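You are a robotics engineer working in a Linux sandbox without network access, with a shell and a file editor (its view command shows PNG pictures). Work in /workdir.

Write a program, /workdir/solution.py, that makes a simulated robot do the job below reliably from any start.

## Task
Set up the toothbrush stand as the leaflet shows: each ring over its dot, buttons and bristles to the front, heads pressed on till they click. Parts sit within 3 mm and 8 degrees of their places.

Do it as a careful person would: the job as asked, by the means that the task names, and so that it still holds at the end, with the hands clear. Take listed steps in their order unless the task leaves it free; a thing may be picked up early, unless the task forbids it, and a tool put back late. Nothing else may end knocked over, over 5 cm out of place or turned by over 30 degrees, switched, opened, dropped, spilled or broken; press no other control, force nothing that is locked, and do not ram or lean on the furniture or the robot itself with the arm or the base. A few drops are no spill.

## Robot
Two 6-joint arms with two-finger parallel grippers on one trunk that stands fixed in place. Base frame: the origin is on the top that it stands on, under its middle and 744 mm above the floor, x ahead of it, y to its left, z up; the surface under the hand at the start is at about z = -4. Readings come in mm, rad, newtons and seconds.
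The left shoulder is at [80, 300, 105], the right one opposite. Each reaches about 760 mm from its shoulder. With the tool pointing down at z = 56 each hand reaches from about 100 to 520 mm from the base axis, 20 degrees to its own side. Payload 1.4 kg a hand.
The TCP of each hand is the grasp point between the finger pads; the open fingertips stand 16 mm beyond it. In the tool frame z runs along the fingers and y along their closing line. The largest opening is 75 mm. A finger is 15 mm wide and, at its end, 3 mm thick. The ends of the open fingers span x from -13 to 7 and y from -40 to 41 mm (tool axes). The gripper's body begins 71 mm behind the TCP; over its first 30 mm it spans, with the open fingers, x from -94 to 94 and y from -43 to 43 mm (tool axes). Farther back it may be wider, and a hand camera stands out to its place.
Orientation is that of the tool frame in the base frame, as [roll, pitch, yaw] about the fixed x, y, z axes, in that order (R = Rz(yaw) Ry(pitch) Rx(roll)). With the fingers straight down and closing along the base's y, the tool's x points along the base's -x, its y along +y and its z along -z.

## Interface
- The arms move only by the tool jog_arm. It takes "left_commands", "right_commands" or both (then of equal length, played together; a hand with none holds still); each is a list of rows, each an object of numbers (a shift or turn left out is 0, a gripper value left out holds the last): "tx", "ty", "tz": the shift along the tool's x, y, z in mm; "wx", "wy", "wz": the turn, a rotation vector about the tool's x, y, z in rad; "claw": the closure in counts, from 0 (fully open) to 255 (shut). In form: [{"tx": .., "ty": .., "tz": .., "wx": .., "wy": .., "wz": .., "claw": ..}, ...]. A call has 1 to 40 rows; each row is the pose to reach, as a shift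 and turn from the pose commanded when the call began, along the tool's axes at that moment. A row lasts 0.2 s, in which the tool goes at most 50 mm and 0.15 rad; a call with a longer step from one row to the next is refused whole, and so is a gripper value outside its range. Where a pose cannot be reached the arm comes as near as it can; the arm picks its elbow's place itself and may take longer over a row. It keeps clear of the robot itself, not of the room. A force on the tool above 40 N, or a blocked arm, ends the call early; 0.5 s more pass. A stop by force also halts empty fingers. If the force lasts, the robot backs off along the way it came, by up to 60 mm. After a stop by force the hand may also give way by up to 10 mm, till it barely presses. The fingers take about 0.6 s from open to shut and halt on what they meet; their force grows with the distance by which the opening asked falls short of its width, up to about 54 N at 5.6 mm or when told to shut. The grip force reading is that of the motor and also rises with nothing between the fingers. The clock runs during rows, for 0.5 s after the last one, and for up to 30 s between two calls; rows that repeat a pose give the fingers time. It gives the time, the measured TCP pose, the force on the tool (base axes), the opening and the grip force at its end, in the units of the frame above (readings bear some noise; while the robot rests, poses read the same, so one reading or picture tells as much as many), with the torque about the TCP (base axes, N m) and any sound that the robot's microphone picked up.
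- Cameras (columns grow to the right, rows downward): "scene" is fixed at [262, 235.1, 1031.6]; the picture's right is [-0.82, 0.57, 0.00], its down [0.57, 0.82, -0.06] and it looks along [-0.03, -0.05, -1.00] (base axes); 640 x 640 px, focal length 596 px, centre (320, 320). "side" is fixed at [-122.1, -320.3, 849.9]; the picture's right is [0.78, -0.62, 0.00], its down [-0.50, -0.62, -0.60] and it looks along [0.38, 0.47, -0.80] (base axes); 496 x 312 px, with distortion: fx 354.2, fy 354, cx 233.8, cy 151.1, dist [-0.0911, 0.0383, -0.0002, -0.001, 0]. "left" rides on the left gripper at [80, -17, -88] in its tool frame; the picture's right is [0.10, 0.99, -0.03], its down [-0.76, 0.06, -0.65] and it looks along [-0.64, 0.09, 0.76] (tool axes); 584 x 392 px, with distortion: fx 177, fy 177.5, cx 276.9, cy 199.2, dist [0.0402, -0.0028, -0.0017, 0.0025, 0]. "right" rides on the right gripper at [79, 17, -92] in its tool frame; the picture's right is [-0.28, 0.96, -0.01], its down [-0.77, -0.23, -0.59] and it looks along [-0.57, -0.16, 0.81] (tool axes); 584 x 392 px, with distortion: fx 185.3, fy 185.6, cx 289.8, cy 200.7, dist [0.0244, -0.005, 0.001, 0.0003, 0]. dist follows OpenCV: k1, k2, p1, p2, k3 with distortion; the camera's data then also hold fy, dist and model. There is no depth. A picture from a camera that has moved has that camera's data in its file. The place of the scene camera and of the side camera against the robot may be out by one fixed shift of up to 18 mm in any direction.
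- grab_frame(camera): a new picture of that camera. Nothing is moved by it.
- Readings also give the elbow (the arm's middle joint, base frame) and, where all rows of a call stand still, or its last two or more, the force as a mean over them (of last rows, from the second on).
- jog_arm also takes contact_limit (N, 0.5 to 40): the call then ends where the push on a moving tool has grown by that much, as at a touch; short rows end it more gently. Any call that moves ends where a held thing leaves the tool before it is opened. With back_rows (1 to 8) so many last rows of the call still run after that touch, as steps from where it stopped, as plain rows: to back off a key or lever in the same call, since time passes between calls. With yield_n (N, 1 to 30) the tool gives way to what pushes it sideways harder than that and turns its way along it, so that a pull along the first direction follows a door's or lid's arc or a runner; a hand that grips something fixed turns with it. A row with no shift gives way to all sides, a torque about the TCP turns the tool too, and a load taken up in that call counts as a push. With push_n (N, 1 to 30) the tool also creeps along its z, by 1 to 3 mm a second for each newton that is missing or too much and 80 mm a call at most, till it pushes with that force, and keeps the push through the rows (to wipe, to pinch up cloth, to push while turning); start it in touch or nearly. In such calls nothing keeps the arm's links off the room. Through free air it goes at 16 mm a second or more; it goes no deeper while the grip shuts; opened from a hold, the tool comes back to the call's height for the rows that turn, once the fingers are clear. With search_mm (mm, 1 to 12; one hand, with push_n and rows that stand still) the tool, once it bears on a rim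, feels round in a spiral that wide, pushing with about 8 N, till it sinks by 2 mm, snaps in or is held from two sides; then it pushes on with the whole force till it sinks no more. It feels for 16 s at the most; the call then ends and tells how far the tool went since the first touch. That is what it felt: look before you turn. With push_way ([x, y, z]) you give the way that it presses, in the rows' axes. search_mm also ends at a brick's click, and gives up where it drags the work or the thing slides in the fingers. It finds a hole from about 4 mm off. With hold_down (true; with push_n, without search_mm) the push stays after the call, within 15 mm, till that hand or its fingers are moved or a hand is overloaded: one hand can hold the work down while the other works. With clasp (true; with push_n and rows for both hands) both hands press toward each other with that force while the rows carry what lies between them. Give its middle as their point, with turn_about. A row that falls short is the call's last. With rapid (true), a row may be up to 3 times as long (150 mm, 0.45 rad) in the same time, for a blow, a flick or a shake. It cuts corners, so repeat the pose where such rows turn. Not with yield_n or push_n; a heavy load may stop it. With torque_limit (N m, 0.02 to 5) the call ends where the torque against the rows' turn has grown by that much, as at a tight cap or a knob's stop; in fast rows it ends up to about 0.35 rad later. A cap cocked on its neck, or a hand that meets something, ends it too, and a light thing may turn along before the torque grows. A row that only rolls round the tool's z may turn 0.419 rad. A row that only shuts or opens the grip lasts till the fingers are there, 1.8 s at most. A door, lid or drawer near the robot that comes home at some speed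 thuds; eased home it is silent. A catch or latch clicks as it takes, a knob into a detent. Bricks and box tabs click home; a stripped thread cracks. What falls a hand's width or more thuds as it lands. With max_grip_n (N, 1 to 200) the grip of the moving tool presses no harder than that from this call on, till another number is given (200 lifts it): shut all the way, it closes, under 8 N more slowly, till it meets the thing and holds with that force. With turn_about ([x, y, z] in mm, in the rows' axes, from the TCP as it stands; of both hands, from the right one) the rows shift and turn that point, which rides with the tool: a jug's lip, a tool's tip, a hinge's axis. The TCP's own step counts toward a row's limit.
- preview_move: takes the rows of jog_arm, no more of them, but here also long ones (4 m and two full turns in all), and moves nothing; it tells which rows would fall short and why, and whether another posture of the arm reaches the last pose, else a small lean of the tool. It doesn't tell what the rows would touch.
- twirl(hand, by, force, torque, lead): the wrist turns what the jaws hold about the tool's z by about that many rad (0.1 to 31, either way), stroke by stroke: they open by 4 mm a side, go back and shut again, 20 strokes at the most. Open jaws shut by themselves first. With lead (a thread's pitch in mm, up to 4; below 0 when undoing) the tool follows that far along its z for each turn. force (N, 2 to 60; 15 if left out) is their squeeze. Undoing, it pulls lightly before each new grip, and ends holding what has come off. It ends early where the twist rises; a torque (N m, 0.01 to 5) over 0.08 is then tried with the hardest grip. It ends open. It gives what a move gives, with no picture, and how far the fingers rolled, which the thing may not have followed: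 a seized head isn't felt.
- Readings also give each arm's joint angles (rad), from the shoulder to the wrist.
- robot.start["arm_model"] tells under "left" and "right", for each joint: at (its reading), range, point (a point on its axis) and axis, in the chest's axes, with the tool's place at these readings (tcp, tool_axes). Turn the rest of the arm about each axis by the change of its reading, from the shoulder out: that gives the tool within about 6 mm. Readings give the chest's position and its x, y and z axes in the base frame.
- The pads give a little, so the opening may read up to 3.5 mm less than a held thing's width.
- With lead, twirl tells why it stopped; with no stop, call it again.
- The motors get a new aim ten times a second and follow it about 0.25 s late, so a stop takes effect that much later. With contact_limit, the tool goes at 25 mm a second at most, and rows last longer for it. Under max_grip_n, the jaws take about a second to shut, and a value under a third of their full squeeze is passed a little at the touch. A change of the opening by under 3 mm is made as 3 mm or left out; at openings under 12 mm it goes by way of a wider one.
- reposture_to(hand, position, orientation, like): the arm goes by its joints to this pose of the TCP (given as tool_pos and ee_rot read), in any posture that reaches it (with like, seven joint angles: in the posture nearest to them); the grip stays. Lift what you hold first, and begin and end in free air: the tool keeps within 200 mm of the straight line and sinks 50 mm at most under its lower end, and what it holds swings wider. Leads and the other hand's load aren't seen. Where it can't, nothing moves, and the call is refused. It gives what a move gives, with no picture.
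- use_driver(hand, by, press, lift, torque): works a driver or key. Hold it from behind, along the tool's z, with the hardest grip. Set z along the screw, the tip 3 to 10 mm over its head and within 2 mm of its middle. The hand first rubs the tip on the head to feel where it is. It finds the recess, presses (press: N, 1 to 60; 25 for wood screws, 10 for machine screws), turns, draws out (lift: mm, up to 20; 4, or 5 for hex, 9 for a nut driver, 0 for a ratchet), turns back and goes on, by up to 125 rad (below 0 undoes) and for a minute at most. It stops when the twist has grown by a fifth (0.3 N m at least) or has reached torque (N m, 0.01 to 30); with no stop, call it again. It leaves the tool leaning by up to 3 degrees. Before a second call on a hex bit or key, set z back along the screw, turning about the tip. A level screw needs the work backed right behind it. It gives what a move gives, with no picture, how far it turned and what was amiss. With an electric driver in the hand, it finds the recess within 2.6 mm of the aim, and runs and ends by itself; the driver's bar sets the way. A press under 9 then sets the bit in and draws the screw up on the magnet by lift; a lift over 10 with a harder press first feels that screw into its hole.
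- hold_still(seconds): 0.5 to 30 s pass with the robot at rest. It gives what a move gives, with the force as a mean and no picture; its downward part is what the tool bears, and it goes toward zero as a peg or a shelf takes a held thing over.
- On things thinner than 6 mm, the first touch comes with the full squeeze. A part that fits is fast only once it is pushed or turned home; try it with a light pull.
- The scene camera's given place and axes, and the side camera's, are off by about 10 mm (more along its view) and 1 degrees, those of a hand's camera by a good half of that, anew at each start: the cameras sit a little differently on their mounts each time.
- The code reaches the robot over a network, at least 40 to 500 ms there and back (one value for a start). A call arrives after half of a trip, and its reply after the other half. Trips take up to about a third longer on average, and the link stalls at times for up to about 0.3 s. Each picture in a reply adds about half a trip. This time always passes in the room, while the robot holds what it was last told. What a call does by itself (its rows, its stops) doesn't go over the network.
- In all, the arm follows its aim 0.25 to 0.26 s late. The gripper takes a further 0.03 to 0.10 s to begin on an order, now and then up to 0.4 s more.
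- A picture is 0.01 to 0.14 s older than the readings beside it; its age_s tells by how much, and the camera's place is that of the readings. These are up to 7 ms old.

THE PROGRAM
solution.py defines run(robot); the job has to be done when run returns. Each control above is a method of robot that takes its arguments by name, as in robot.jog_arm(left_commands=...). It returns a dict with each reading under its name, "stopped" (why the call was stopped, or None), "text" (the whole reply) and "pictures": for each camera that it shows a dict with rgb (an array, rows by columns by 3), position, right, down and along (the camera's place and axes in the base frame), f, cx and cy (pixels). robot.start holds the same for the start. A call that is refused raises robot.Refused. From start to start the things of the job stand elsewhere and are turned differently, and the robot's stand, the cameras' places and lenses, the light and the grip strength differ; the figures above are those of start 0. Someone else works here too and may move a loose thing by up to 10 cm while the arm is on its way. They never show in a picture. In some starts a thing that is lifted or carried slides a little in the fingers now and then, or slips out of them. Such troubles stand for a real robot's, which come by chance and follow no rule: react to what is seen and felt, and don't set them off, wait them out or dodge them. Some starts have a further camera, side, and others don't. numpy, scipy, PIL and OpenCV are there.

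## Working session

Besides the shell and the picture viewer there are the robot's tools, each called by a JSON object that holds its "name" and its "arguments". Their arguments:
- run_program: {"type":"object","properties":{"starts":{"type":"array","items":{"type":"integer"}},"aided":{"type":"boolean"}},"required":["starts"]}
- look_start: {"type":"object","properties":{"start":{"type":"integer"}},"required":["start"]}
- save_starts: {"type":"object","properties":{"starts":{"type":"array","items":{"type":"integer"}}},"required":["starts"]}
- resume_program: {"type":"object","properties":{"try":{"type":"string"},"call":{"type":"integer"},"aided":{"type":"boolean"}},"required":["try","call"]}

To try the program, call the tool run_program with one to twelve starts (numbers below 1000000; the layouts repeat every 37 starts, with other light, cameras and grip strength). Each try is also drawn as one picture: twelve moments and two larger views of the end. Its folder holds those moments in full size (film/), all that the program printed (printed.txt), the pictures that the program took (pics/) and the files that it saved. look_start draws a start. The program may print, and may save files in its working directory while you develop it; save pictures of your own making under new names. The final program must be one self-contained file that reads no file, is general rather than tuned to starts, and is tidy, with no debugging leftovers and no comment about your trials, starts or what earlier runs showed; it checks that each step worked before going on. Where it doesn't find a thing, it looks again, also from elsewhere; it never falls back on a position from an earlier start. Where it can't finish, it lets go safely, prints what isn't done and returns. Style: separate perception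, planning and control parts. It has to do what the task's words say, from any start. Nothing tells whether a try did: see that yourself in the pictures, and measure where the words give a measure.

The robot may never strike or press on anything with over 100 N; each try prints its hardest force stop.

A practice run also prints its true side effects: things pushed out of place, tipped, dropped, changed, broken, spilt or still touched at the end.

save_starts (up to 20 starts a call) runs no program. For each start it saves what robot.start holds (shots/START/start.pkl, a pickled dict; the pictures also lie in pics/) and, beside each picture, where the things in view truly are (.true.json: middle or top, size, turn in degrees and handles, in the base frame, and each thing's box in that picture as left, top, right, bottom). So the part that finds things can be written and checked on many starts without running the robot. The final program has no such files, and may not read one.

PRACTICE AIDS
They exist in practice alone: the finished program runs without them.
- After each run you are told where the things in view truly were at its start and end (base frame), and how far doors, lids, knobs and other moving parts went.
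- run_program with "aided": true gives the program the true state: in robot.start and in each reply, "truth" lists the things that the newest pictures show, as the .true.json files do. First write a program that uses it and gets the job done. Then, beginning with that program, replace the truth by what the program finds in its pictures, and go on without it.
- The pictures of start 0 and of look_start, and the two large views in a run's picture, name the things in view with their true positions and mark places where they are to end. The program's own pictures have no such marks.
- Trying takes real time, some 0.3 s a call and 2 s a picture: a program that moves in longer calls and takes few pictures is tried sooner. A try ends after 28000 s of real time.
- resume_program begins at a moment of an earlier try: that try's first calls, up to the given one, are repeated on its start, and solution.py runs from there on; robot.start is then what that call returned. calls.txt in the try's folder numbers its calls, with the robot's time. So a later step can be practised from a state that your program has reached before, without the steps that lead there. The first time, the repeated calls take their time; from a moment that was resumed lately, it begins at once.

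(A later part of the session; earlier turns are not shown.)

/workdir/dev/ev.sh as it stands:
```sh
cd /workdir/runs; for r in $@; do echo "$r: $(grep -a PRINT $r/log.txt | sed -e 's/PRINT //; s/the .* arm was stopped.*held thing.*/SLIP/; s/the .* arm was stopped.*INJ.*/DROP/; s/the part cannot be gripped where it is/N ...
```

```bash
cd /workdir; sh dev/ev.sh '028_start18' | cut -c1-220 | tail -40; sh dev/ev.sh '028_start22' | cut -c1-220 | tail; awk '$1>=790 && $1<=1051' runs/028_start18/log.txt | cut -c1-190 | head -120
```

```text
028_start18: 181 handle.m MOVED-handle; 494 head.m SLIP; 742 cup.l SLIP; 801 cup.r SLIP; 803 cup.r the mint cup has slipped out; 995 cup.r SLID; 1051 The toothbrush stand is set up.; 
028_start22: 602 cup.r MOVED-; 696 The toothbrush stand is set up.; 
792 watch
797 at grip mint cup [418 183  25] y159 t85 s0.73 {d[-0.3  1.5  0.7] t86} 1.30 [-0.2 -0.8  0.1]
798 gripped 48.50 48.70 [0.6 0.2 2.3]
799 lifted None mint cup [417 183  35] y161 t84 s0.73 {d[-0.4  2.1  1.7] t85} 48.50
800 HEARD None stopped in row 40 (left hand): the held thing left the tool; the commanded pose is now the measured one
801 PRINT mint cup (right): the left arm was stopped: stopped in row 40 (left hand): the held thing left the tool; the commanded pose is now the measured one
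803 PRINT mint cup (right): the mint cup has slipped out
810 search [419. 179.  12.]
814 search [419. 179.  12.]
818 search [259. 179.  12.]
824 search [419.  19.  12.]
830 search [419. 339.  12.]
834 search [579. 179.  12.]
838 search [259.  19.  29.]
842 search [259. 339.  12.]
846 search [579.  19.  12.]
850 search [579. 339.  12.]
854 search [306. 120.  29.]
861 search [306. 120.  29.]
867 search [146. 120.   4.]
871 search [306. -40.  12.]
875 search [306. 280.  12.]
879 search [466. 120.  12.]
885 search [146. -40.   4.]
891 search [146. 280.   4.]
897 search [466. -40.  12.]
903 search [466. 280.  12.]
911 search [ 306. -200.   12.]
917 search [306. 440.  12.]
917    guess mint cup [240 496  16] y-91 t86 s0.69 {d[0.6 1.7 0.3] t86}
921 examine mint cup [240 496  16] y-91 t86 s0.69 {d[0.6 1.7 0.3] t86}
921    found mint cup [240 496  17] y-91 t85 s0.61 {d[0.6 2.  0.8] t86}
925 examine mint cup [240 496  17] y-91 t85 s0.69 {d[0.6 1.9 0.6] t86}
925    found mint cup [239 496  17] y-91 t86 s0.62 {d[0.3 1.6 0.7] t86}
925 plan mint cup (right) left 1.78 True
928 watch
933 at grip mint cup [239 496  17] y-91 t86 s0.69 {d[0.4 1.7 0.7] t86} 1.43 [ 0.2  0.2 -1. ]
934 gripped 46.80 48.70 [0.2 0.4 0. ]
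935 lifted None mint cup [241 496  33] y-89 t86 s0.69 {d[0.8 0.7 0.8] t86} 46.80
938 in hand mint cup [292   5  76] y21 t14 s0.97 {d[8.2 4.3 0.2] t1} 1.00 False True
938 hover mint cup [293   5  76] y21 t14 s0.69 {d[8.8 4.  0.3] t1} 46.80
938    target 0.77 0.45 [-0.25  0.64 -0.23] 0.15
939    lower 16.00 [-0.48 -0.62 -2.48] [-0.8 -0.2 -0.5]
942    lower 10.50 [-0.4   0.85 -0.5 ] [ 0.   0.1 -1. ]
943    lower 6.00 [-1.1   0.05  0.07] [-0.4 -0.7  0.2]
944    lower 2.75 [1.5  0.65 2.28] [0.3 1.2 1.3]
945    lower -0.50 [1.24 0.64 5.44] [-0.7  0.2  3. ]
947 jam mint cup [286   5  60] y21 t0 s0.69 {d[ 7.8  4.6 -1.5] t15}
949 in hand mint cup [284   3  75] y21 t7 s0.87 {d[ 6.1  3.4 -0.7] t15} 0.94 False True
950    lower 16.00 [-0.19 -0.42 -0.39] [ 0.  -0.1  0.8]
954    lower 10.50 [-0.44  0.02 -0.58] [ 1.1  0.5 -0.8]
955    lower 6.00 [0.01 0.67 0.57] [ 0.4 -1.4  1.2]
956    lower 2.75 [0.31 0.44 3.59] [0.  1.  1.7]
957    lower -0.50 [1.62 0.87 6.5 ] [-0.4  0.7  3.1]
959 jam mint cup [287   5  61] y21 t0 s0.69 {d[4.9 2.7 0.1] t9}
961 in hand mint cup [288   6  73] y21 t3 s0.96 {d[6.5 4.7 0. ] t9} 1.00 False True
962    lower 16.00 [-0.93 -1.45 -4.29] [-0.7 -2.5 -0.4]
968    lower 10.50 [ 0.59 -1.61 -0.83] [ 1.1 -0.6  0.6]
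969    lower 6.00 [ 0.34 -1.07  0.35] [ 0.2 -0.3  0.6]
970    lower 2.75 [ 1.68 -1.63  2.94] [ 0.  -0.1  2.9]
971    lower -0.50 [ 2.76 -1.05  5.81] [-0.3 -0.1  2.6]
973 jam mint cup [285   5  61] y21 t0 s0.69 {d[ 6.7  4.5 -1.3] t13}
975 in hand mint cup [282   3  75] y21 t7 s0.80 {d[ 4.4  2.2 -0.9] t13} 0.95 False True
976    lower 16.00 [-1.11  0.12 -2.34] [0.3 0.2 0.4]
979    lower 10.50 [-0.58  0.18 -1.18] [ 0.3  1.6 -0.1]
980    lower 6.00 [-0.19  0.78 -0.07] [ 0.1 -0.4  1. ]
981    lower 2.75 [1.21 0.75 2.5 ] [-0.5  0.5  1.7]
982    lower -0.50 [2.64 1.63 5.22] [0.1 1.2 2.6]
984 jam mint cup [288   5  61] y21 t0 s0.69 {d[ 4.5  3.  -0.4] t8}
986 in hand mint cup [287   4  74] y21 t3 s0.94 {d[ 6.6  4.4 -0.6] t9} 0.98 False True
987    lower 16.00 [-0.78  1.42 -4.59] [-0.1 -2.5 -0.1]
988    lower 10.50 [ 0.04 -0.64  0.34] [-0.2 -1.4 -0.6]
989    lower 6.00 [ 1.48 -1.05 -0.08] [0.5 0.1 1.5]
990    lower 2.75 [ 1.07 -0.62  2.9 ] [0.8 1.  0.8]
991    lower -0.50 [ 0.65 -1.78  5.75] [0.2 0.2 3.2]
993 jam mint cup [288   6  60] y21 t0 s0.69 {d[ 5.7  4.  -0.6] t12}
995 in hand mint cup [281   3  77] y21 t11 s0.88 {d[2.1 2.6 1. ] t12} 0.97 False True
995 PRINT mint cup (right): the mint cup has slid in the fingers
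999 in hand mint cup [168 595  42] y128 t4 s0.94 {d[-0.4  3.8  0.2] t1} 1.00 False True
1000    lower 8.00 [-1.24 -1.88 -2.23] [ 0.1  0.5 -1.7]
1002    lower 2.50 [-0.69  0.2   0.41] [-1.8 -0.4  0.7]
1003    lower -0.50 [0.06 1.12 3.19] [ 0.4 -1.1  4.2]
1013 stand
1013    stand 0.60 [-0.07 -0.71  1.15]
1017 examine mint cup [170 596  31] y128 t0 s0.69 {d[-0.9  4.9  0.6] t0}
1017    found mint cup [172 592  29] y0 t0 s0.61 {d[ 1.   1.5 -1. ] t0}
1017 plan mint cup (right) left 0.83 True
1020 watch
1024 at grip mint cup [172 592  29] y0 t0 s0.69 {d[ 1.   1.5 -1. ] t0} 1.01 [ 0.  -0.4  0.9]
1025 gripped 47.30 48.70 [-0.5 -0.1  1.7]
1026 lifted None mint cup [172 592  42] y0 t0 s0.69 {d[ 0.8  1.5 -0.5] t0} 47.30
1029 in hand mint cup [286   4  80] y-108 t3 s0.66 {d[-0.8  2.4  1. ] t2} 0.75 False False
1029 hover mint cup [287   4  76] y-108 t2 s0.69 {d[-0.1  1.7 -2.6] t2} 47.30
1029    target 0.66 0.15 [-0.84 -0.3   0.24] -0.26
1030    lower 16.00 [-0.21  0.66 -5.1 ] [ 0.6 -1.7 -0.4]
1032    lower 10.50 [-0.03 -0.2  -0.73] [-0.8 -0.1 -1.6]
1033    lower 6.00 [0.79 1.02 0.22] [ 0.6 -2.4  0.1]
1034    lower 2.75 [1.68 0.9  0.29] [ 1.1 -1.3 -0.2]
1035    lower -0.50 [ 0.87  1.06 -0.76] [ 1.9 -0.9  0.3]
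1036 down mint cup [286   4  54] y-107 t0 s0.69 {d[ 0.2  1.8 -2.1] t0}
1042 examine mint cup [286   4  54] y-107 t0 s0.69 {d[ 0.2  0.8 -1.1] t0}
1042    found mint cup [286   3  55] y-107 t0 s0.69 {d[0.1 0.3 0.3] t0}
1042 verify mint cup (right) [ 0.23 -0.16  0.34] 0.00
1050 review
1051 PRINT The toothbrush stand is set up.
```

```bash
cd /workdir; cat src/65_porter.py src/70_job.py
```

```text
# ======================================================================================
# Control: moving parts
# ======================================================================================

class Porter:
    """Takes parts, carries them and sets them down."""

    NUDGES = ((0, 0), (-2.5, 0), (2.5, 0), (0, 2.3), (0, -2.3), (-4.5, 0), (4.5, 0))
    JAM = np.array([6.0, 6.0, 4.5])
    SWINGS = np.linspace(-0.35, 0.35, 11)

    def __init__(self, rig, scout):
        self.rig, self.scout, self.scene = rig, scout, scout.scene
        self.hold = self.origin = self.lift = self.first_grip = None
        self.openings, self.shifts = [], 0
        self.half_on = self.upside_down = None

    def is_holding(self):
        return 1.5 < self.rig.arm.opening < self.hold.width + 5

    def take(self, part, transfer):
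        """Grips a part and lifts it clear."""
        rig, arm = self.rig, self.rig.use(transfer.hand)
        self.hold, tool, tips = transfer.hold, part.pose @ transfer.grip, (0, 0, 12)
        if arm.opening > self.hold.opening + 3:
            arm.set_opening(self.hold.opening)
        rig.travel(standoff(rig.reach(arm, opening=self.hold.opening), tool))
        arm.set_opening(self.hold.opening)
        self.scout.watch()
        arm.settle(shifted(tool, 5 * UP), tips, tries=6)
        miss = arm.settle(tool, tips, 1.2, tries=2)
        debug("at grip", [self.scout.glance()], self.scene, part, miss, arm.force)
        if miss > 5:
            raise Trouble(f"the fingers do not get to the {part}")
        arm.set_opening(-1, max_grip_n=HANDLINGS[part.kind].squeeze)
        debug("gripped", arm.opening, self.hold.width, arm.force)
        if not (self.is_holding() and -8 < arm.opening - self.hold.width < 3.5):
            self.scout.lose(part)
            self.let_go()
            raise Trouble(f"the fingers missed the {part}")
        rig.held, rig.grip = part, self.hold.squared(invert(part.pose) @ arm.tool)
        self.origin, self.lift = part.pose, lift_for(part, self.scene.site)
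        self.first_grip, self.openings, self.shifts = rig.grip, [arm.opening], 0
        arm.glide(shifted(arm.tool, self.lift * UP))
        debug("lifted", rig.track_held(), part, arm.opening)

    def feel_grip(self):
        """Makes sure that the part is still held. Returns whether a tapered part has slid, as the opening tells."""
        if not self.is_holding():
            raise Trouble(f"the {self.rig.held} has slipped out")
        return self.rig.held.kind.keyed and abs(self.rig.arm.opening - self.openings[-1]) > 0.5

    def check_grip(self, view, gain=0.22):
        """Whether the part has moved in the fingers, by their opening or by a fit that gains enough; notes its place."""
        rig, part, slid = self.rig, self.rig.held, self.feel_grip()
        self.openings.append(rig.arm.opening)
        taken = replace(part, pose=view.tool @ invert(self.first_grip))
        pivot, view.doubt = apply(taken.pose, self.hold.point), 0.5
        slides = self.hold.slides(self.openings[0] - self.openings[-1])
        best = self.scene.fit_in_hand(taken, view, pivot, slides, self.SWINGS)
        moved = slid or best.support > max(self.scene.fit_in_hand(part, view, pivot).support + gain, 0.7)
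        debug("in hand", [view], self.scene, best, best.support, slid, moved)
        if moved:
            self.shifts += slid or norm((best.pose - part.pose)[:3, 3]) > 6
            rig.grip = self.hold.squared(invert(best.pose) @ view.tool)
            rig.track_held()
        return moved

    def hover(self, goal, height):
        """Carries the held part to above a goal. A long part comes down from higher up, in case it has slid."""
        rig, arm = self.rig, self.rig.arm
        extras = np.linspace(SLIDE * rig.held.kind.keyed, 0, 5)
        postures = arm.calibration.joints_for(shifted(goal @ rig.grip, (height + extras)[:, None] * UP))
        good = (arm.calibration.slack(postures) > 0.03) & (rig.reach(arm).clearance(postures) > 0) | (extras == 0)
        rig.travel(postures[good.argmax()])
        if self.feel_grip():
            self.check_grip(self.scout.glance())
        if extras[good.argmax()]:
            arm.glide(shifted(goal @ rig.grip, height * UP))

    def lower(self, goal, plunge, entry=np.zeros(3)):
        """Lowers the held part step by step. Where it is held up, the hand eases off and that height is returned."""
        arm, foot = self.rig.arm, invert(self.rig.grip)[:3, 3]
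        steps = max(int(plunge / 9.5), plunge > 6) + 2
        heights = np.r_[plunge + 8, plunge + 2.5, np.linspace(plunge - 2, -0.5, steps)[plunge < 3:]]
        for step, height in enumerate(heights):
            aim = shifted(goal @ self.rig.grip, height * UP + entry * (height > plunge / 2))
            arm.glide(aim, 6, foot)
            if step == 1:
                arm.settle(aim, foot, tries=5)
            miss = apply(arm.tool, foot) - apply(aim, foot)
            debug("   lower", height, miss, arm.force)
            if norm(np.maximum(miss, [-99, -99, 0]) * [step > 0, step > 0, 1] / self.JAM) > 1:
                arm.glide(shifted(aim, miss[2] * UP), 6, foot)
                return height + miss[2]
        return 0.0

    def set_down(self, pose, lift=HOVER):
        self.hover(pose, lift)
        if self.shifts:
            self.check_grip(self.scout.glance(), 0.05)
        self.lower(shifted(pose, -2 * bool(self.shifts) * UP), lift - HOVER)
        self.let_go()

    def sight(self, goal, view):
        """A seat as a picture from above shows it, and the direction of that view."""
        part = self.rig.held
        view.doubt, foot = 0.05, part.pose[:3, 3]
        debug("hover", [view], self.scene, part, self.rig.arm.opening)
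        fit = self.scene.fit_stand([view], foot, part)
        if fit.support < 0.4 and self.scene.site not in self.scout.cleared:
            raise Trouble("the stand seems to have been moved")
        shift, ray = (apply(fit.pose, foot) - foot) * (fit.support >= 0.4), unit(foot - view.eye)
        debug("   target", fit.support, fit.seen, shift, shift @ ray)
        return shifted(goal, shift - 0.5 * (shift @ ray) * ray), heading(ray)

    def insert(self, aim):
        """Whether the held part goes down to where it is aimed at; a head is then pressed until it clicks."""
        part, arm = self.rig.held, self.rig.arm
        handling, loose = HANDLINGS[part.kind], SNAP_TRAVEL * (part.kind is HEAD)
        aim, front = shifted(aim, loose * UP), self.scene.site.pose[:3, 0]
        if self.lower(aim, handling.plunge - loose, handling.entry * front) > handling.catch:
            return False
        debug("down", [self.scout.glance()], self.scene, part)
        if part.kind is not HEAD:
            return True
        clicked, depth = arm.press_down(aim @ self.rig.grip, HARDEST_PUSH + 6 * (part is self.half_on))
        self.half_on = part if not clicked and 1.5 < depth < 1.5 * SNAP_TRAVEL else None
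        if self.half_on:
            raise Trouble(f"the {part} is on its shaft, but has not clicked")
        return clicked

    def seat(self, goal):
        """Puts the held part in its seat. Where that fails, it is lifted and tried again a little aside."""
        rig, part = self.rig, self.rig.held
        height, nudges = HANDLINGS[part.kind].plunge + HOVER, list(self.NUDGES)
        self.hover(goal, height)
        view = self.scout.glance()
        self.check_grip(view)
        goal, direction = self.sight(goal, view)
        for count in range(len(nudges)):
            if self.shifts > {HEAD: 0, HANDLE: 1}.get(part.kind, 3) or self.openings[0] - self.openings[-1] > 4:
                raise Trouble(f"the {part} has slid in the fingers")
            if self.insert(shifted(goal, rot_z(direction) @ np.r_[nudges[0], 0])):
                return self.let_go()
            debug("jam", [self.scout.glance()], self.scene, part)
            rig.arm.glide(shifted(goal @ rig.grip, height * UP))
            if not self.check_grip(self.scout.glance(), -0.1 if part.kind is CUP else 0.22) or count:
                nudges.pop(0)
        self.upside_down = part if part.kind is COVER else None
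        raise Trouble(f"the {part} does not go down")

    def let_go(self):
        """Opens the fingers and draws the hand back."""
        rig, arm = self.rig, self.rig.arm
        rig.track_held()
        rig.held = None
        arm.set_opening(self.hold.opening)
        self.draw_back()

    def draw_back(self):
        arm, reach = self.rig.arm, self.rig.reach(self.rig.arm)
        if reach.clearance(arm.true_joints[None])[0] < 16:
            arm.glide(arm.calibration.tool_at(standoff(reach, arm.tool)))

    def put_back(self):
        """Returns the held part to where it was taken, or stands it on open floor if it is not held as planned."""
        rig, part, reach = self.rig, self.rig.held, self.rig.reach(self.rig.arm)
        if reach.clearance(rig.arm.true_joints[None])[0] < 4:
            rig.arm.glide(shifted(rig.arm.tool, HANDLINGS[part.kind].plunge * UP))
        amiss = part is self.upside_down or self.shifts and part is not self.half_on
        stance = free_stance(part, rig.grip, replace(reach, load=None)) if amiss else None
        if stance is None:
            self.set_down(self.origin, self.lift)
        else:
            self.set_down(stance)
        if part is self.upside_down:
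            part.pose, self.upside_down = end_for_end(part).pose, None

    def abandon(self):
        """Lowers the held part where it is, as far as there is room, and lets go."""
        arm = self.rig.arm
        poses = shifted(arm.tool, -np.arange(0, 300, 3)[:, None] * UP)
        free = np.logical_and.accumulate(self.rig.reach(arm).clearance(arm.calibration.joints_for(poses[1:])) > 0)
        with contextlib.suppress(Trouble):
            arm.glide(poses[free.sum()])
        with contextlib.suppress(Trouble):
            self.let_go()


# ======================================================================================
# Control: the job
# ======================================================================================

class Job:
    """Brings the parts to their places, step by step."""

    ROUNDS, TRIES_A_ROUND = 3, 4

    def __init__(self, rig, scout):
        self.rig, self.scout, self.scene = rig, scout, scout.scene
        self.porter = Porter(rig, scout)
        self.places = leaflet_places(self.scene.site, self.scene.parts)
        self.shunned = []

    def plan(self, part, place, accepts=None, without=(), hindered=None):
        reaches = {hand: self.rig.reach(arm, [part, *without]) for hand, arm in self.rig.arms.items()}
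        return plan_transfer(part, self.scene.site.spot(place.spot), reaches, accepts, self.shunned, hindered)

    def accepts(self, hand, postures):
        return self.rig.use(hand).accepts(postures)

    def loose_parts(self, place):
        seated = [other.occupant(self.scene) for other in self.places]
        return [part for part in self.scene.parts if place.takes(part) and part not in seated]

    def choose(self, place):
        """The loose part that is the easiest to bring to a place."""
        if not self.loose_parts(place):
            self.scout.search((place.kind, place.colour), self.scene.site.pose[:3, 3], 800)
        if not self.loose_parts(place):
            place.tries += self.TRIES_A_ROUND
            raise Trouble("the part is not in sight")
        return min(self.loose_parts(place), key=lambda part: getattr(self.plan(part, place), "cost", np.inf))

    def verify(self, place, part):
        """Whether a part is down and upright in its place and, if it can still be turned, faces the front."""
        seat = self.scene.site.spot(place.spot)
        self.scout.inspect(part, seat)
        error = invert(seat) @ part.pose
        turn = heading(error[:3, 0]) * part.kind.keyed
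        debug("verify", str(place), error[:3, 3], np.degrees(turn))
        askew = part.kind is not HEAD and (norm(error[:3, 3]) > 6 or error[2, 2] < np.cos(0.1))
        if askew or error[2, 3] > (1.5 if part is self.porter.half_on else 4):
            return False
        part.pose = seat @ make_pose(rot_z(turn))
        return part.kind is not HANDLE or abs(turn) < np.radians(4 if place.tries < 6 else 6.5)

    def make_room(self, part, place):
        """Moves the nearest loose part away from one that cannot be gripped because of its neighbours."""
        neighbours = [(other, home) for home in self.places for other in self.loose_parts(home)
                      if other is not part and norm(other.middle - part.middle) < 140]
        if not neighbours or not self.plan(part, place, self.accepts, [other for other, _ in neighbours]):
            return False
        for other, home in sorted(dict(neighbours).items(), key=lambda row: norm(row[0].middle - part.middle)):
            self.scout.study(other)
            transfer = self.plan(other, home, self.accepts, hindered=part)
            if transfer:
                debug("plan", "room", str(other), transfer.hand, transfer.cost)
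                self.porter.take(other, transfer)
                self.porter.set_down(transfer.goal)
                return True
        return False

    def advance(self, place):
        """Checks what is in a place, or brings a part one move nearer to being right there."""
        part = place.occupant(self.scene)
        if part is None:
            part = self.choose(place)
            self.scout.study(part)
        elif self.verify(place, part):
            place.done, self.scout.cleared = True, []
            return
        transfer = self.plan(part, place, self.accepts)
        if transfer is None:
            if self.make_room(part, place):
                return
            place.tries += 1
            raise Trouble("the part cannot be gripped where it is")
        debug("plan", str(place), transfer.hand, transfer.cost, transfer.to_seat)
        self.porter.take(part, transfer)
        if transfer.to_seat:
            self.porter.seat(transfer.goal)
        else:
            self.porter.set_down(transfer.goal)

    def recover(self, place):
        """Frees the hand after a step went wrong, and finds out what has changed."""
        self.rig.arm.set_opening()
        self.rig.track_held()
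        part, porter, seat = self.rig.held, self.porter, self.scene.site.spot(place.spot)
        if part is None:
            porter.draw_back()
        elif not porter.is_holding():
            if part is not place.occupant(self.scene):
                self.scout.lose(part)
            porter.let_go()
        elif norm((part.pose - seat)[:3, 3]) < (HOVER if part is porter.half_on else HANDLINGS[part.kind].catch):
            porter.let_go()
        else:
            porter.put_back()
            self.scout.locate_stand()
        self.scout.catch_up()

    def attempt(self, place):
        """Tries to advance a place, and to recover where that goes wrong."""
        place.tries += 1
        for step in (self.advance, self.recover, self.recover, self.recover):
            try:
                return step(place)
            except Trouble as trouble:
                print(f"{place}: {trouble}")
                self.shunned.append(self.rig.arm.tool)
        if self.rig.held:
            self.porter.abandon()

    def work(self):
        for kind, rounds in itertools.product(STEPS, range(1, self.ROUNDS + 1)):
            for place in self.places:
                while (place.kind is kind and not place.done and place.tries < rounds * self.TRIES_A_ROUND
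                       and all(other.done for other in place.below)):
                    self.attempt(place)

    def review(self):
        """Looks at the whole stand once more; the topmost parts that do not show count as not done."""
        views = self.scout.look_around(self.scene.site.spot(130 * UP)[:3, 3], 110, [UP] * 3, distance=240)
        debug("review", views, self.scene)
        amiss = [part for view in views for part in self.scene.out_of_place(view)]
        for place in self.places:
            if place.kind in (COVER, CUP) and place.occupant(self.scene) in amiss:
                debug("amiss", str(place))
                place.done = False

    def finish(self):
        """Does the job, and returns the places that are not done."""
        self.work()
        with contextlib.suppress(Trouble):
            self.review()
        self.work()
        return [place for place in self.places if not place.done]


def run(robot):
    rig = Rig(robot)
    scout = Scout(rig)
    try:
        rig.unfold()
        scout.survey()
    except Trouble as trouble:
        print(f"Nothing is done: {trouble}.")
        return
    left_over = Job(rig, scout).finish()
    with contextlib.suppress(Trouble):
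        rig.park()
    print("Not done: " + ", ".join(map(str, left_over)) + "." if left_over else "The toothbrush stand is set up.")
```

```bash
cd /workdir; cat src/20_camera.py src/21_colour.py
```

```text
# ======================================================================================
# Perception: cameras and their calibration
# ======================================================================================

class View:
    """A picture with the lens and the pose of the camera that took it."""

    def __init__(self, name, picture):
        self.name = name
        self.rgb = np.ascontiguousarray(picture["rgb"], dtype=np.uint8)
        self.focal = np.array([picture["f"], picture.get("fy", picture["f"])], float)
        self.centre = np.array([picture["cx"], picture["cy"]], float) - 0.5
        self.distortion = np.array(picture.get("dist", np.zeros(5)), float)
        axes = np.array([picture["right"], picture["down"], picture["along"]]).T
        self.pose = make_pose(Rotation.from_matrix(axes).as_matrix(), picture["position"])
        self.size = np.array(self.rgb.shape[1::-1])
        self.blocked = np.zeros(self.rgb.shape[:2], bool)
        self.posture = self.tool = self.opening = self.tints = None
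        self.doubt = 0.6

    @property
    def eye(self):
        return self.pose[:3, 3]

    def project(self, points):
        local = unapply(self.pose, points)
        flat = local[..., :2] / np.maximum(local[..., 2:], 1e-3)
        widest = 0.65 * norm(self.size / self.focal)
        flat = flat * np.minimum(1, widest / np.maximum(norm(flat), 1e-9))[..., None]
        x, y = flat[..., 0], flat[..., 1]
        k1, k2, p1, p2, k3 = self.distortion
        r = x * x + y * y
        gain = 1 + r * (k1 + r * (k2 + r * k3))
        bent = np.stack([x * gain + 2 * p1 * x * y + p2 * (r + 2 * x * x),
                         y * gain + p1 * (r + 2 * y * y) + 2 * p2 * x * y], -1)
        return bent * self.focal + self.centre

    def straighten(self, pixels):
        """Pixels as coordinates on the undistorted plane at unit depth."""
        bent = (np.asarray(pixels, float).reshape(-1, 1, 2) - self.centre) / self.focal
        stop = (cv2.TERM_CRITERIA_COUNT, 20, 0)
        return cv2.undistortPointsIter(bent, np.eye(3), self.distortion, None, None, stop)[:, 0]

    def rays(self, pixels):
        flat = self.straighten(pixels)
        return unit(np.c_[flat, np.ones(len(flat))]) @ self.pose[:3, :3].T

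    def shows(self, pixels, margin=2):
        """Which pixels lie inside the picture and clear of the robot."""
        inside = ((pixels >= margin) & (pixels <= self.size - 1 - margin)).all(-1)
        return inside & ~self.lookup(self.blocked, pixels)

    def lookup(self, image, pixels):
        index = np.clip(np.rint(pixels), 0, self.size - 1).astype(int)
        return image[index[..., 1], index[..., 0]]

    @staticmethod
    def sample(image, pixels, method=cv2.INTER_CUBIC):
        """Values between pixels, for a two-dimensional array of places."""
        return cv2.remap(image, pixels.astype(np.float32), None, method, borderMode=cv2.BORDER_REPLICATE)

    def levels(self):
        """The picture with its shadows stretched, for finding edges."""
        return 22 * np.sqrt(self.rgb.astype(np.float32) + 12)

    def outline_mask(self, clouds):
        """The pixels inside the convex outline of any of some clouds of points."""
        mask = np.zeros(self.rgb.shape[:2], np.uint8)
        for points in clouds:
            ahead = points[unapply(self.pose, points)[:, 2] > 8]
            if len(ahead) > 2:
                cv2.fillConvexPoly(mask, cv2.convexHull(np.rint(self.project(ahead)).astype(np.int32)), 1)
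        return mask > 0

    def block(self, clouds, margin):
        self.blocked = ndimage.binary_dilation(self.outline_mask(clouds), iterations=margin)

    def pixel_size(self, point):
        return max(unapply(self.pose, point)[2], 20.0) / self.focal[0]


@dataclass
class Posture:
    """Joint readings, and how far the commands pull ahead of them."""
    joints: np.ndarray
    pull: np.ndarray


class ArmCalibration:
    """Where an arm's fingers and camera truly are for given joint readings.

    The values are the joints' offsets, their sag per N m, their backlash, the error of the
    camera's mount and that of the arm's foot. Readings are taken to be about right in the home pose.
    """

    EXPECTED = np.r_[np.zeros(6), 1e-3 * np.array([0, 1.0, 1.4, 4, 15, 0, -2.7, -0.6, -0.5, -0.5, -1.1, -1.2]),
                     np.zeros(10), -0.017, 0]
    SPREAD = np.r_[1e-3 * np.array([7, 9, 11, 40, 35, 50, 0.01, 0.4, 1, 3, 6, 1, 0.7, 0.3, 0.3, 0.4, 0.6, 0.5]),
                   6, 6, 11, 0.012, 0.012, 0.012, 2, 2, 1.5, 0.003, 0.005, 0.001]
    SCATTER = 1e-3 * np.array([1.2, 0.6, 0.7, 1.2, 1.2, 1.2])
    HOME = (338, 0, 18)
    REST_PULL = 1e-3 * np.array([0, -1, 1, -2, 0, 0])

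    def __init__(self, kinematics, mount):
        self.kinematics = kinematics
        self.stated_mount = mount
        self.values = self.EXPECTED.copy()
        self.levelling = np.eye(4)
        self.home = kinematics.solve(make_pose(rot_y(np.pi), kinematics.base + self.HOME))
        points, axes, tool = kinematics.frames(self.home)
        self.home_slopes = np.cross(axes, tool[:3, 3] - points).T

    @property
    def mount(self):
        return self.stated_mount @ make_pose(rot_exp(self.values[21:24]), self.values[18:21])

    @property
    def sag(self):
        return self.values[6:12]

    @property
    def foot(self):
        read, true = self.kinematics.pose([self.home, self.home + self.values[:6]])[:, :3, 3]
        tilt = turned_about(self.kinematics.base, self.values[27:30])
        return self.levelling @ shifted(tilt, self.values[24:27] + read - true)

    def joint_terms(self, posture):
        side = np.clip((posture.pull - self.REST_PULL) / 0.004, -1, 1)
        return np.hstack([np.eye(6), np.diag(self.kinematics.gravity(posture.joints)), np.diag(side)])

    def true_joints(self, posture):
        return posture.joints + self.joint_terms(posture) @ self.values[:18]

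    def tool_at(self, joints):
        return self.foot @ self.kinematics.pose(joints)

    def joints_for(self, tool):
        return self.kinematics.solve(invert(self.foot) @ tool)

    def motor_joints(self, joints):
        return joints - self.values[:6]

    def slack(self, joints):
        return self.kinematics.slack(self.motor_joints(joints)) - 0.015

    def camera_with_slopes(self, posture, scatter):
        """The camera's pose, and its shift and turn per calibration value and per joint."""
        points, axes, flange = self.kinematics.frames(self.true_joints(posture) + scatter)
        camera = self.foot @ flange @ self.mount
        eye, rotation = camera[:3, 3], camera[:3, :3]
        by_joint = np.vstack([np.cross(axes, eye - points).T, axes.T])
        by_foot = np.eye(6)
        by_foot[:3, 3:] = np.cross(np.eye(3), eye - self.kinematics.base).T
        by_value = np.hstack([by_joint @ self.joint_terms(posture), np.kron(np.eye(2), rotation), by_foot])
        by_value[:3, :6] -= self.home_slopes
        return camera, by_value, by_joint


def match_features(views):
    """Picture features, as rows of view index and undistorted place, and pairs that look alike."""
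    sift = cv2.SIFT_create(nfeatures=900, contrastThreshold=0.02, enable_precise_upscale=True)
    features, looks = [], []
    for index, view in enumerate(views):
        free = cv2.erode((~view.blocked).astype(np.uint8), np.ones((11, 11)))
        keys, look = sift.detectAndCompute(cv2.cvtColor(view.rgb, cv2.COLOR_RGB2GRAY), free)
        if len(keys) > 10:
            features.append(np.c_[np.full(len(keys), index), view.straighten([key.pt for key in keys])])
            looks.append(np.sqrt(look / look.sum(1, keepdims=True)))
    firsts = np.cumsum([0] + [len(look) for look in looks])
    pairs = []
    for i, j in itertools.combinations(range(len(looks)), 2):
        likeness = looks[i] @ looks[j].T
        rows, best = np.arange(len(likeness)), likeness.argmax(1)
        top = likeness[rows, best]
        mutual = top >= likeness.max(0)[best]
        likeness[rows, best] = 0
        good = mutual & (1 - top < 0.45 * (1 - likeness.max(1)))
        pairs.append(np.c_[rows[good] + firsts[i], best[good] + firsts[j]])
    return np.vstack(features), np.vstack(pairs)


def link_tracks(views, features, pairs, tolerance):
    """Landmarks from those pairs whose rays meet; returns sightings, their landmarks and the places."""
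    owner = features[:, 0].astype(int)
    poses = np.array([view.pose for view in views])[owner]
    eyes = poses[:, :3, 3]
    rays = unit(np.einsum("nij,nj->ni", poses[:, :3, :3], np.c_[features[:, 1:], np.ones(len(owner))]))
    a, b = pairs.T
    baseline = unit(eyes[b] - eyes[a])
    miss = abs((unit(np.cross(baseline, rays[a])) * rays[b]).sum(1))
    converge = ((rays[a] - rays[b]) * baseline).sum(1) > -tolerance
    a, b = pairs[(miss < tolerance) & converge].T
    count, track = connected_components(coo_matrix((np.ones(len(a)), (a, b)), (len(owner),) * 2), False)
    across = np.eye(3) - rays[:, :, None] * rays[:, None, :]
    normal, right = np.zeros((count, 3, 3)), np.zeros((count, 3))
    np.add.at(normal, track, across)
    np.add.at(right, track, np.einsum("nij,nj->ni", across, eyes))
    places = np.linalg.solve(normal + 1e-9 * np.eye(3), right[..., None])[..., 0]
    sizes = np.bincount(track)
    agrees = norm(unit(places[track] - eyes) - rays) < 2 * tolerance
    sound = (np.bincount(track, agrees) >= np.maximum(3, 0.7 * sizes))
    sound &= np.linalg.eigvalsh(normal)[:, 0] > 0.003 * sizes
    keep = sound[track] & agrees & (norm(places[track] - eyes) > 60)
    used, track = np.unique(track[keep], return_inverse=True)
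    return features[keep], track, places[used]


def adjust_bundle(views, calibrations, sightings, track, places, scatter, first_width):
    """Fits calibration values, each picture's joint scatter and the landmarks to the sightings."""
    owner, count, marks = sightings[:, 0].astype(int), len(views), len(places)
    size = len(ArmCalibration.EXPECTED)
    focal = np.array([view.focal[0] for view in views])[owner, None]
    prior = 1 / np.r_[np.tile(ArmCalibration.SPREAD, 2), np.tile(ArmCalibration.SCATTER, count)] ** 2
    for width in np.maximum(first_width * 0.7 ** np.arange(14), 0.5):
        chain = np.zeros((6 * count, len(prior)))
        for i, view in enumerate(views):
            view.pose, by_value, by_joint = calibrations[view.name].camera_with_slopes(view.posture, scatter[i])
            first = size * HANDS.index(view.name)
            chain[6 * i:6 * i + 6, first:first + size] = by_value
            chain[6 * i:6 * i + 6, 2 * size + 6 * i:2 * size + 6 * i + 6] = by_joint
        poses = np.array([view.pose for view in views])[owner]
        offsets = places[track] - poses[:, :3, 3]
        local = np.einsum("nji,nj->ni", poses[:, :3, :3], offsets)
        depth = np.maximum(local[:, 2:], 20)
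        errors = (local[:, :2] / depth - sightings[:, 1:]) * focal
        weights = 1 / (1 + (norm(errors) / width) ** 2) / max(width, 0.6) ** 2
        lens = np.concatenate([np.broadcast_to(np.eye(2), (len(local), 2, 2)), -(local[:, :2] / depth)[..., None]], 2)
        by_place = (lens * (focal / depth)[..., None]) @ poses[:, :3, :3].transpose(0, 2, 1)
        slopes = np.concatenate([-by_place, np.cross(by_place, offsets[:, None]), by_place], 2)
        blocks = slopes.transpose(0, 2, 1) @ slopes * weights[:, None, None]
        pulls = np.einsum("nki,nk,n->ni", slopes, errors, weights)
        own, mixed = np.zeros((count, 6, 6)), np.zeros((count, marks, 6, 3))
        mark_blocks = np.tile(1e-5 * np.eye(3), (marks, 1, 1))
        view_pull, mark_pull = np.zeros((count, 6)), np.zeros((marks, 3))
        np.add.at(own, owner, blocks[:, :6, :6])
        np.add.at(mixed, (owner, track), blocks[:, :6, 6:])
        np.add.at(mark_blocks, track, blocks[:, 6:, 6:])
        np.add.at(view_pull, owner, pulls[:, :6])
        np.add.at(mark_pull, track, pulls[:, 6:])
        mark_inverse = np.linalg.inv(mark_blocks)
        scaled = (mixed @ mark_inverse).transpose(0, 2, 1, 3).reshape(6 * count, -1)
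        mixed = mixed.transpose(0, 2, 1, 3).reshape(6 * count, -1)
        reduced = block_diag(*own) - scaled @ mixed.T
        strain = np.concatenate([calibrations[hand].values - ArmCalibration.EXPECTED for hand in HANDS]
                                + [scatter.ravel()])
        step = -np.linalg.solve(chain.T @ reduced @ chain + np.diag(prior),
                                chain.T @ (view_pull.ravel() - scaled @ mark_pull.ravel()) + prior * strain)
        mark_pull += (mixed.T @ (chain @ step)).reshape(-1, 3)
        places -= np.einsum("nij,nj->ni", mark_inverse, mark_pull)
        for k, hand in enumerate(HANDS):
            calibrations[hand].values += step[k * size:(k + 1) * size]
        scatter += step[2 * size:].reshape(-1, 6)
    return norm(errors)


def calibrate_arms(views, calibrations):
    """Calibrates both arms from hand pictures of the still scene; returns the sound landmarks."""
    features, pairs = match_features(views)
    scatter = np.zeros((len(views), 6))
    for tolerance, width in ((0.07, 10.0), (0.012, 2.0), (0.006, 0.5)):
        sightings, track, places = link_tracks(views, features, pairs, tolerance)
        errors = adjust_bundle(views, calibrations, sightings, track, places, scatter, width)
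    debug("calibration", len(places), len(errors), np.median(errors), scatter.std(0) * 1e3)
    return places[np.bincount(track, errors < 0.8) >= 4]


# ======================================================================================
# Perception: colours
# ======================================================================================

def tint(rgb):
    """Colours as log red over green, log blue over green, and a tenth of the log brightness."""
    red, green, blue = np.moveaxis(np.log(np.asarray(rgb, np.float32) + 3), -1, 0)
    return np.stack([red - green, blue - green, 0.1 * green], -1)


class Palette:
    """The colours of the scene as tints against white; the grey fingers tell each camera's white."""

    DOT_COLOURS = ("pink", "teal", "yellow")
    STRESS = np.array([1, 1, 2.5], np.float32)
    FINGER = (0.07, -0.08, -0.137)
    USUAL = {"pink": (0.52, 0.18, -0.05), "teal": (-0.8, 0.02, -0.04), "yellow": (0.15, -1.0, -0.01),
             "blue": (-0.3, 0.24, -0.09), "mint": (-0.12, -0.17, -0.05), "white": (0.04, -0.04, -0.02),
             "dark": (0.04, -0.04, -0.17), "board": (0.2, -0.15, -0.05), "table": (0.13, -0.3, -0.01)}

    def __init__(self, views, shapes):
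        self.colours = {name: np.array(value, np.float32) for name, value in self.USUAL.items()}
        self.white = {}
        for hand in HANDS:
            greys = []
            for view in (view for view in views if view.name == hand):
                fingers = shapes[hand].hand(view.tool, view.opening)[:6]
                mask = view.outline_mask([apply(pose, hull.rim) for hull, pose in fingers])
                greys.append(np.median(tint(view.rgb[ndimage.binary_erosion(mask, iterations=8)]), 0))
            self.white[hand] = (np.median(greys, 0) - self.FINGER).astype(np.float32)

    def balance(self, view):
        view.tints = tint(cv2.GaussianBlur(view.rgb, (0, 0), 0.6)) - self.white[view.name]

    def likeness(self, name, tints):
        """From 0 to 1: how much nearer tints are to one colour than to any other."""
        own = self.colours[name]
        rivals = np.array([value for other, value in self.colours.items() if other != name])
        gaps = own - rivals
        leads = (tints @ gaps.T - ((own + rivals) / 2 * gaps).sum(1)) / (gaps ** 2).sum(1)
        return np.clip(0.5 + 2.5 * leads.min(-1), 0, 1)

    def name_dots(self, steps):
        """The colours of the stand's dots, going by the steps in tint from the plate to them; none if they do not fit."""
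        def agreement(names):
            usual = np.array([self.USUAL[name] for name in names]) - self.USUAL["white"]
            return ((steps * unit(usual)).sum(1) / (norm(steps) + 0.08)).min()

        names = max(itertools.permutations(self.DOT_COLOURS), key=agreement)
        return list(names) if agreement(names) > 0.5 else None

    def contrast(self, name, inside, outside):
        """From 0 to 1: how well the step from a background to a patch leads toward a colour.

        The colour may be seen in plain light, or in shade and tinged by the board.
        """
        step, best = (inside - outside) * self.STRESS, 0
        for light in (0, self.colours["board"] * np.float32([0.6, 0.6, 0.7])):
            way = (self.colours[name] + light - outside) * self.STRESS
            length = (way ** 2).sum(-1) + 0.003
            progress = (step * way).sum(-1) / length
            stray = ((step - progress[..., None] * way) ** 2 / self.STRESS).sum(-1)
            straight = np.exp(-0.5 * stray / (0.002 + 0.12 * length * progress ** 2))
            best = np.maximum(best, np.clip(np.minimum(progress / 0.5, 2.6 - progress), 0, 1) * straight)
        return best


def level_grid(low, high, step, height):
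    """A grid of points on a level, indexed by x and y."""
    x, y = np.meshgrid(np.arange(low[0], high[0], step), np.arange(low[1], high[1], step), indexing="ij")
    return np.stack([x, y, np.full(x.shape, height)], -1).astype(float)


def common_tints(views, points):
    """The median tint that the pictures show at each point of a grid, and how many show it."""
    layers = np.full((len(views),) + points.shape, np.inf, np.float32)
    for layer, view in zip(layers, views):
        pixels, sight = view.project(points), view.eye - points
        seen = view.shows(pixels) & (sight[..., 2] > 0.25 * norm(sight)) & (norm(sight) < 3 * view.focal[0])
        layer[seen] = view.sample(view.tints, pixels, cv2.INTER_LINEAR)[seen]
    counts = np.isfinite(layers[..., 0]).sum(0)
    layers.sort(0)
    middle = [np.take_along_axis(layers, index[None, ..., None], 0)[0] for index in ((counts - 1) // 2, counts // 2)]
    return np.nan_to_num((middle[0] + middle[1]) / 2, posinf=0.0), counts
```

```bash
cd /workdir; sed -n 1,110p src/30_plan.py; sed -n 40,115p src/24_find.py; sed -n 1,90p src/60_scout.py
```

```text
# ======================================================================================
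# Planning: free room, paths and viewpoints
# ======================================================================================

READY, ASIDE = np.array([0, -0.6, 1.7, 1.3, 0, 0]), np.array([1.3, -0.6, 1.7, 1.3, 0, 0])
MIRRORS = {"left": np.ones(6), "right": np.array([-1, 1, 1, 1, -1, -1])}
TOUR = np.array([(0, -0.1, 1.4, 1.3, 0, 0), (-0.4, -0.5, 1.7, 1.4, 0, 0), (-1, -0.2, 1.6, 1.3, -0.4, 0.6),
                 (-0.9, -0.3, 1.9, 1.3, -1, 1.7), (-0.4, -0.2, 1.7, 1.3, -0.6, 1.3), (-0.2, -0.4, 1.7, 1.3, -0.3, 0.9),
                 (0, -0.1, 1.45, 1.3, 0.6, 1.1), (0.2, -0.7, 1.9, 1.3, 0.9, 0.1), (-0.9, 0, 1.35, 1.2, 0, 0),
                 (-0.6, 0.2, 1.2, 1.3, 0.3, -0.8), (-0.2, -0.1, 1.7, 1.4, 0.9, -0.8), (0, -0.5, 1.95, 1.3, 0.7, -1.5),
                 (0.2, -0.2, 1.8, 1.3, 0.8, -1.8), (0.2, -0.3, 1.7, 1.3, 0.3, -0.9)])
SIDE_TOUR = np.array([(1.1, -0.6, 2.05, 1.3, 1, -1.7), (0.7, -0.1, 1.6, 1.3, 0.5, -0.8),
                      (1.5, -0.1, 1.7, 1.3, 0.7, -1.3), (1.2, -0.4, 1.7, 1.3, 0.2, -1)])


class Terrain:
    """The heights of all that stands around, grown by several margins."""

    STEP, LOW, HIGH = 2.0, np.array([-400, -1050]), np.array([900, 1050])
    MARGINS = np.array([0, 2, 4, 6, 8, 12, 16, 22])
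    TALL = 2000

    def __init__(self, scene):
        self.scene = scene
        site, ground = scene.site, level_grid(self.LOW, self.HIGH, self.STEP, 0)
        self.floor = np.float32(site.floor(ground))
        at_home = (abs(ground[..., 1]) < 440) & (ground[..., 0] < 440)
        walls = site.walled(ground) & ~at_home
        self.fixed = np.float32(np.where(walls, self.TALL, self.floor + site.unknown_heights(ground)))
        robot = [(circle(radius, 0, around(16)), top) for radius, top in ((58, 50), (36, 105), (30, self.TALL))]
        for foot in ((60, 300, 0), (60, -300, 0)):
            robot += [(foot + circle(1, 0, around(4)) * [57, 150, 0], 5), (foot + circle(40, 0, around(16)), 120)]
        self.fixed = np.maximum(self.fixed, self.paint(robot + scene.clutter))
        self.layers = None

    def paint(self, slabs):
        heights = np.full(self.floor.shape, -self.TALL, np.float32)
        for outline, top in sorted(slabs, key=lambda slab: slab[1]):
            cells = np.int32(16 * (outline[:, :2] - self.LOW) / self.STEP)[:, ::-1].copy()
            cv2.fillConvexPoly(heights, cv2.convexHull(cells), float(top), shift=4)
        return heights

    def with_things(self, parts, clouds=()):
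        """The terrain with the stand, some parts and some convex clouds of points on it."""
        site = self.scene.site
        clouds = list(clouds) + [apply(site.pose, site.shape.creases[:, 0] - 4 * UP)]
        for spots, size in ((SOCKETS, SOCKET_SIZE), (CUP_SEATS, CUP_SEAT_SIZE)):
            clouds += list(apply(site.pose, site.scale * (spots[:, None] + circle(*size, around(16)))))
        for part in parts:
            clouds += list(apply(part.pose, part.shape.rims()))
        terrain = copy.copy(self)
        heights = np.maximum(self.fixed, self.paint([(cloud, cloud[:, 2].max() + 1) for cloud in clouds]))
        layers = []
        for margin in range(2, self.MARGINS[-1] + 1, 2):
            brush = cv2.MORPH_RECT if margin % 4 == 0 else cv2.MORPH_CROSS
            heights = cv2.dilate(heights, cv2.getStructuringElement(brush, (3, 3)))
            if margin in self.MARGINS:
                layers.append(heights.ravel() + margin)
        terrain.layers = np.array(layers)
        return terrain

    def cells(self, points):
        index = np.clip(np.rint((points[..., :2] - np.float32(self.LOW)) / self.STEP).astype(np.int32),
                        0, np.int32(self.floor.shape) - 1)
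        return index[..., 0] * self.floor.shape[1] + index[..., 1]

    def buries(self, part):
        """Whether a part would lie largely inside something else."""
        axis = apply(part.pose, part.shape.discs[:, :3])
        return (axis[:, 2] < self.fixed.ravel()[self.cells(axis)]).mean() > 0.3

    def bears(self, part):
        """Whether a part would rest on level floor, well clear of all else."""
        rims = apply(part.pose, part.shape.rims())
        return self.room(rims)[0].min() >= 16 and np.ptp(self.floor.ravel()[self.cells(rims)]) < 1

    def room(self, clouds):
        """For each cloud of points, the margin that it keeps from things and its height over the floor."""
        cells, heights = self.cells(clouds), clouds[..., 2]
        close = heights <= self.layers[-1][cells]
        passed = np.full(cells.shape, len(self.layers), np.int8)
        passed[close] = (heights[close] > self.layers[:, cells[close]]).sum(0)
        return self.MARGINS[passed.min(1)], (heights - self.floor.ravel()[cells]).min(1)


@dataclass
class Reach:
    """What one arm can do in a terrain, with a given opening and load. The load is a cloud in the tool's frame."""
    calibration: ArmCalibration
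    shape: ArmShape
    terrain: Terrain
    opening: float
    load: np.ndarray = None

    LEVERS = np.array([380, 330, 330, 220, 170, 100])
    BODY_GAP = 17.0

    @property
    def kinematics(self):
        return self.calibration.kinematics

    def room(self, joints):
        """For each posture: the margin from things, the height over the floor and the spare gap to the robot itself."""
        margins, heights, gaps = np.zeros((3, len(joints)))
        in_reach, joints = self.calibration.slack(joints) > 0, np.nan_to_num(joints)
        for first in range(0, len(joints), 200):
            batch = slice(first, first + 200)
            tools = self.calibration.tool_at(joints[batch])
        return (norm(mine[:, None] - theirs) < 0.6 * (self.shape.discs[:, 6:7] + other.shape.discs[:, 6])).any()


class Group:
    """Several things that are fitted as one, in the base frame."""

    def __init__(self, site, parts):
        self.things, self.parts = [site] + parts, parts

    def outline(self, eye):
        rows = []
        for thing in self.things:
            points, outward = thing.shape.outline(unapply(thing.pose, eye))
            row = np.hstack([apply(thing.pose, points), outward @ thing.pose[:3, :3].T])
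            for part in self.parts:
                row = row if part is thing else row[~part.hides(eye, row[:, :3])]
            rows.append(row)
        return np.hsplit(np.vstack(rows), 2)


class Site:
    """The stand, the board under it, and the gap from that to the board of the next work place on its left.

    The stand's x points to its front, its y to the robot's right.
    """

    BOARD_THICKNESS, BOARD_BORDER = 9.0, 8.0

    def __init__(self, pose, scale, dot_colours):
        self.pose, self.scale, self.dot_colours = pose, scale, dot_colours
        self.shape = stand_shape(scale)
        self.board_pose, self.board_edges, self.gap = pose, (np.inf, np.inf, np.inf), 0.0

    def spot(self, point):
        return self.pose @ make_pose(position=self.scale * np.array(point))

    def inside_board(self, points):
        """How far points lie inside the board's front, left and right edge."""
        front, right, _ = np.moveaxis(unapply(self.board_pose, points), -1, 0)
        return np.min([edge - out for edge, out in zip(self.board_edges, (front, -right, right))], 0)

    def floor(self, points):
        """The height of what a thing would rest on at some points: the table, a board or the stand's plate."""
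        off_board = np.maximum(self.inside_board(points), self.next_door(points)) < 0
        rise = np.select([self.under_stand(points), off_board], [PLATE_TOP, -self.BOARD_THICKNESS])
        return self.board_pose[2, 3] + self.scale * rise

    def height_of(self, part):
        """How far a part floats over the floor."""
        points = apply(part.pose, part.shape.creases[:, 0])
        return points[:, 2].min() - self.floor(points).min()

    def under_stand(self, points):
        return (abs(unapply(self.pose, points)[..., :2]) < self.scale * np.add(PLATE_CORNER, PLATE[0][0] - 3)).all(-1)

    def looks_like(self, colour, points):
        """Which points lie where the stand itself has a colour."""
        if colour in self.dot_colours:
            return norm((points - self.spot(DOTS[self.dot_colours.index(colour)])[:3, 3])[..., :2]) < DOT_RADIUS
        return self.under_stand(points) & (colour == "white")

    def far_off(self, points):
        return (self.inside_board(points) < -240) | (unapply(self.board_pose, points)[..., 0] < -380)

    def walled(self, points):
        """At which points walls may stand: far off the board, save on the left, where the table goes on."""
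        front, right, _ = np.moveaxis(unapply(self.board_pose, points), -1, 0)
        return self.far_off(points) & ((right > -self.board_edges[1]) | (front < -380))

    def next_door(self, points):
        """How far points lie inside the board of the next work place."""
        front, right, _ = np.moveaxis(unapply(self.board_pose, points), -1, 0)
        return np.minimum(-right - self.board_edges[1] - self.gap, self.board_edges[0] + 15 - front)

    def in_work_area(self, points):
        return ~self.far_off(points) & (self.next_door(points) < 15)


# ======================================================================================
# Control: looking around
# ======================================================================================

class Scout:
    """Moves the cameras about and keeps the scene up to date."""

    LOWEST = 90.0

    def __init__(self, rig):
        self.rig = rig
        self.scene = None
        self.overview = []
        self.suspects, self.cleared, self.lost = [], [], []

    def tour(self, hand, postures):
        arm = self.rig.arm = self.rig.arms[hand]
        views = []
        for joints in postures:
            arm.follow([joints], stride=45)
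            views.append(self.rig.look())
            self.rig.mask(views[-1], 12)
        arm.follow([READY], stride=45)
        return views

    def calibrate(self):
        rig = self.rig
        landmarks = calibrate_arms(self.overview, {hand: arm.calibration for hand, arm in rig.arms.items()})
        for arm in rig.arms.values():
            arm.shape = ArmShape(arm.kinematics, arm.calibration.mount)
        for view in self.overview:
            view.doubt = 0.25
            rig.mask(view, 2)
        return landmarks

    def find_site(self):
        """Starts the scene afresh if the overview shows the stand."""
        palette = Palette(self.overview, {hand: arm.shape for hand, arm in self.rig.arms.items()})
        for view in self.overview:
            palette.balance(view)
        site = find_stand(self.overview, palette)
        if site:
            find_board(self.overview, palette, site)
            self.scene = Scene(site, palette)
            self.rig.terrain = Terrain(self.scene)

    def survey(self):
        """Looks at the whole work place from high up, calibrates the arms on it and finds the things."""
        rig = self.rig
        for spread in (1.0, 0.8, 0.6):
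            for hand in HANDS:
                self.overview += self.tour(hand, (READY + spread * (TOUR - READY)) * MIRRORS[hand])
            self.calibrate()
            self.find_site()
            if self.scene:
                break
        else:
            raise Trouble("the stand is not in sight")
        for hand, arm in rig.arms.items():
            postures = SIDE_TOUR * MIRRORS[hand]
            useful = self.scene.site.inside_board(arm.calibration.tool_at(postures)[:, :3, 3]) > -150
            self.overview += self.tour(hand, postures[useful & (rig.reach(arm).clearance(postures) > 16)])
        landmarks = self.calibrate()
        self.find_site()
        scene = self.scene
        doubtful = scene.discover(self.overview)
        motion = scene.levelling(self.overview)
        for thing in self.overview + scene.parts + doubtful:
            thing.pose = motion @ thing.pose
        for arm in rig.arms.values():
            arm.calibration.levelling = motion
        scene.refit(self.overview)
        scene.parts += filter(scene.is_new, doubtful)
        scene.map_clutter(self.overview, apply(motion, landmarks))
        rig.terrain = Terrain(scene)
        for guess in filter(rig.terrain.buries, doubtful):
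            scene.forget(guess)
        debug("survey", self.overview, scene, *scene.parts)
        rig.choose_berths()

    def glance(self):
        view = self.rig.look()
        self.scene.palette.balance(view)
        self.rig.track_held()
        return view

    def look_at(self, target, size, wanted, earlier, distance=110.0):
        """A picture of a ball around a target, from near a wanted direction but not from those of earlier ones."""
```

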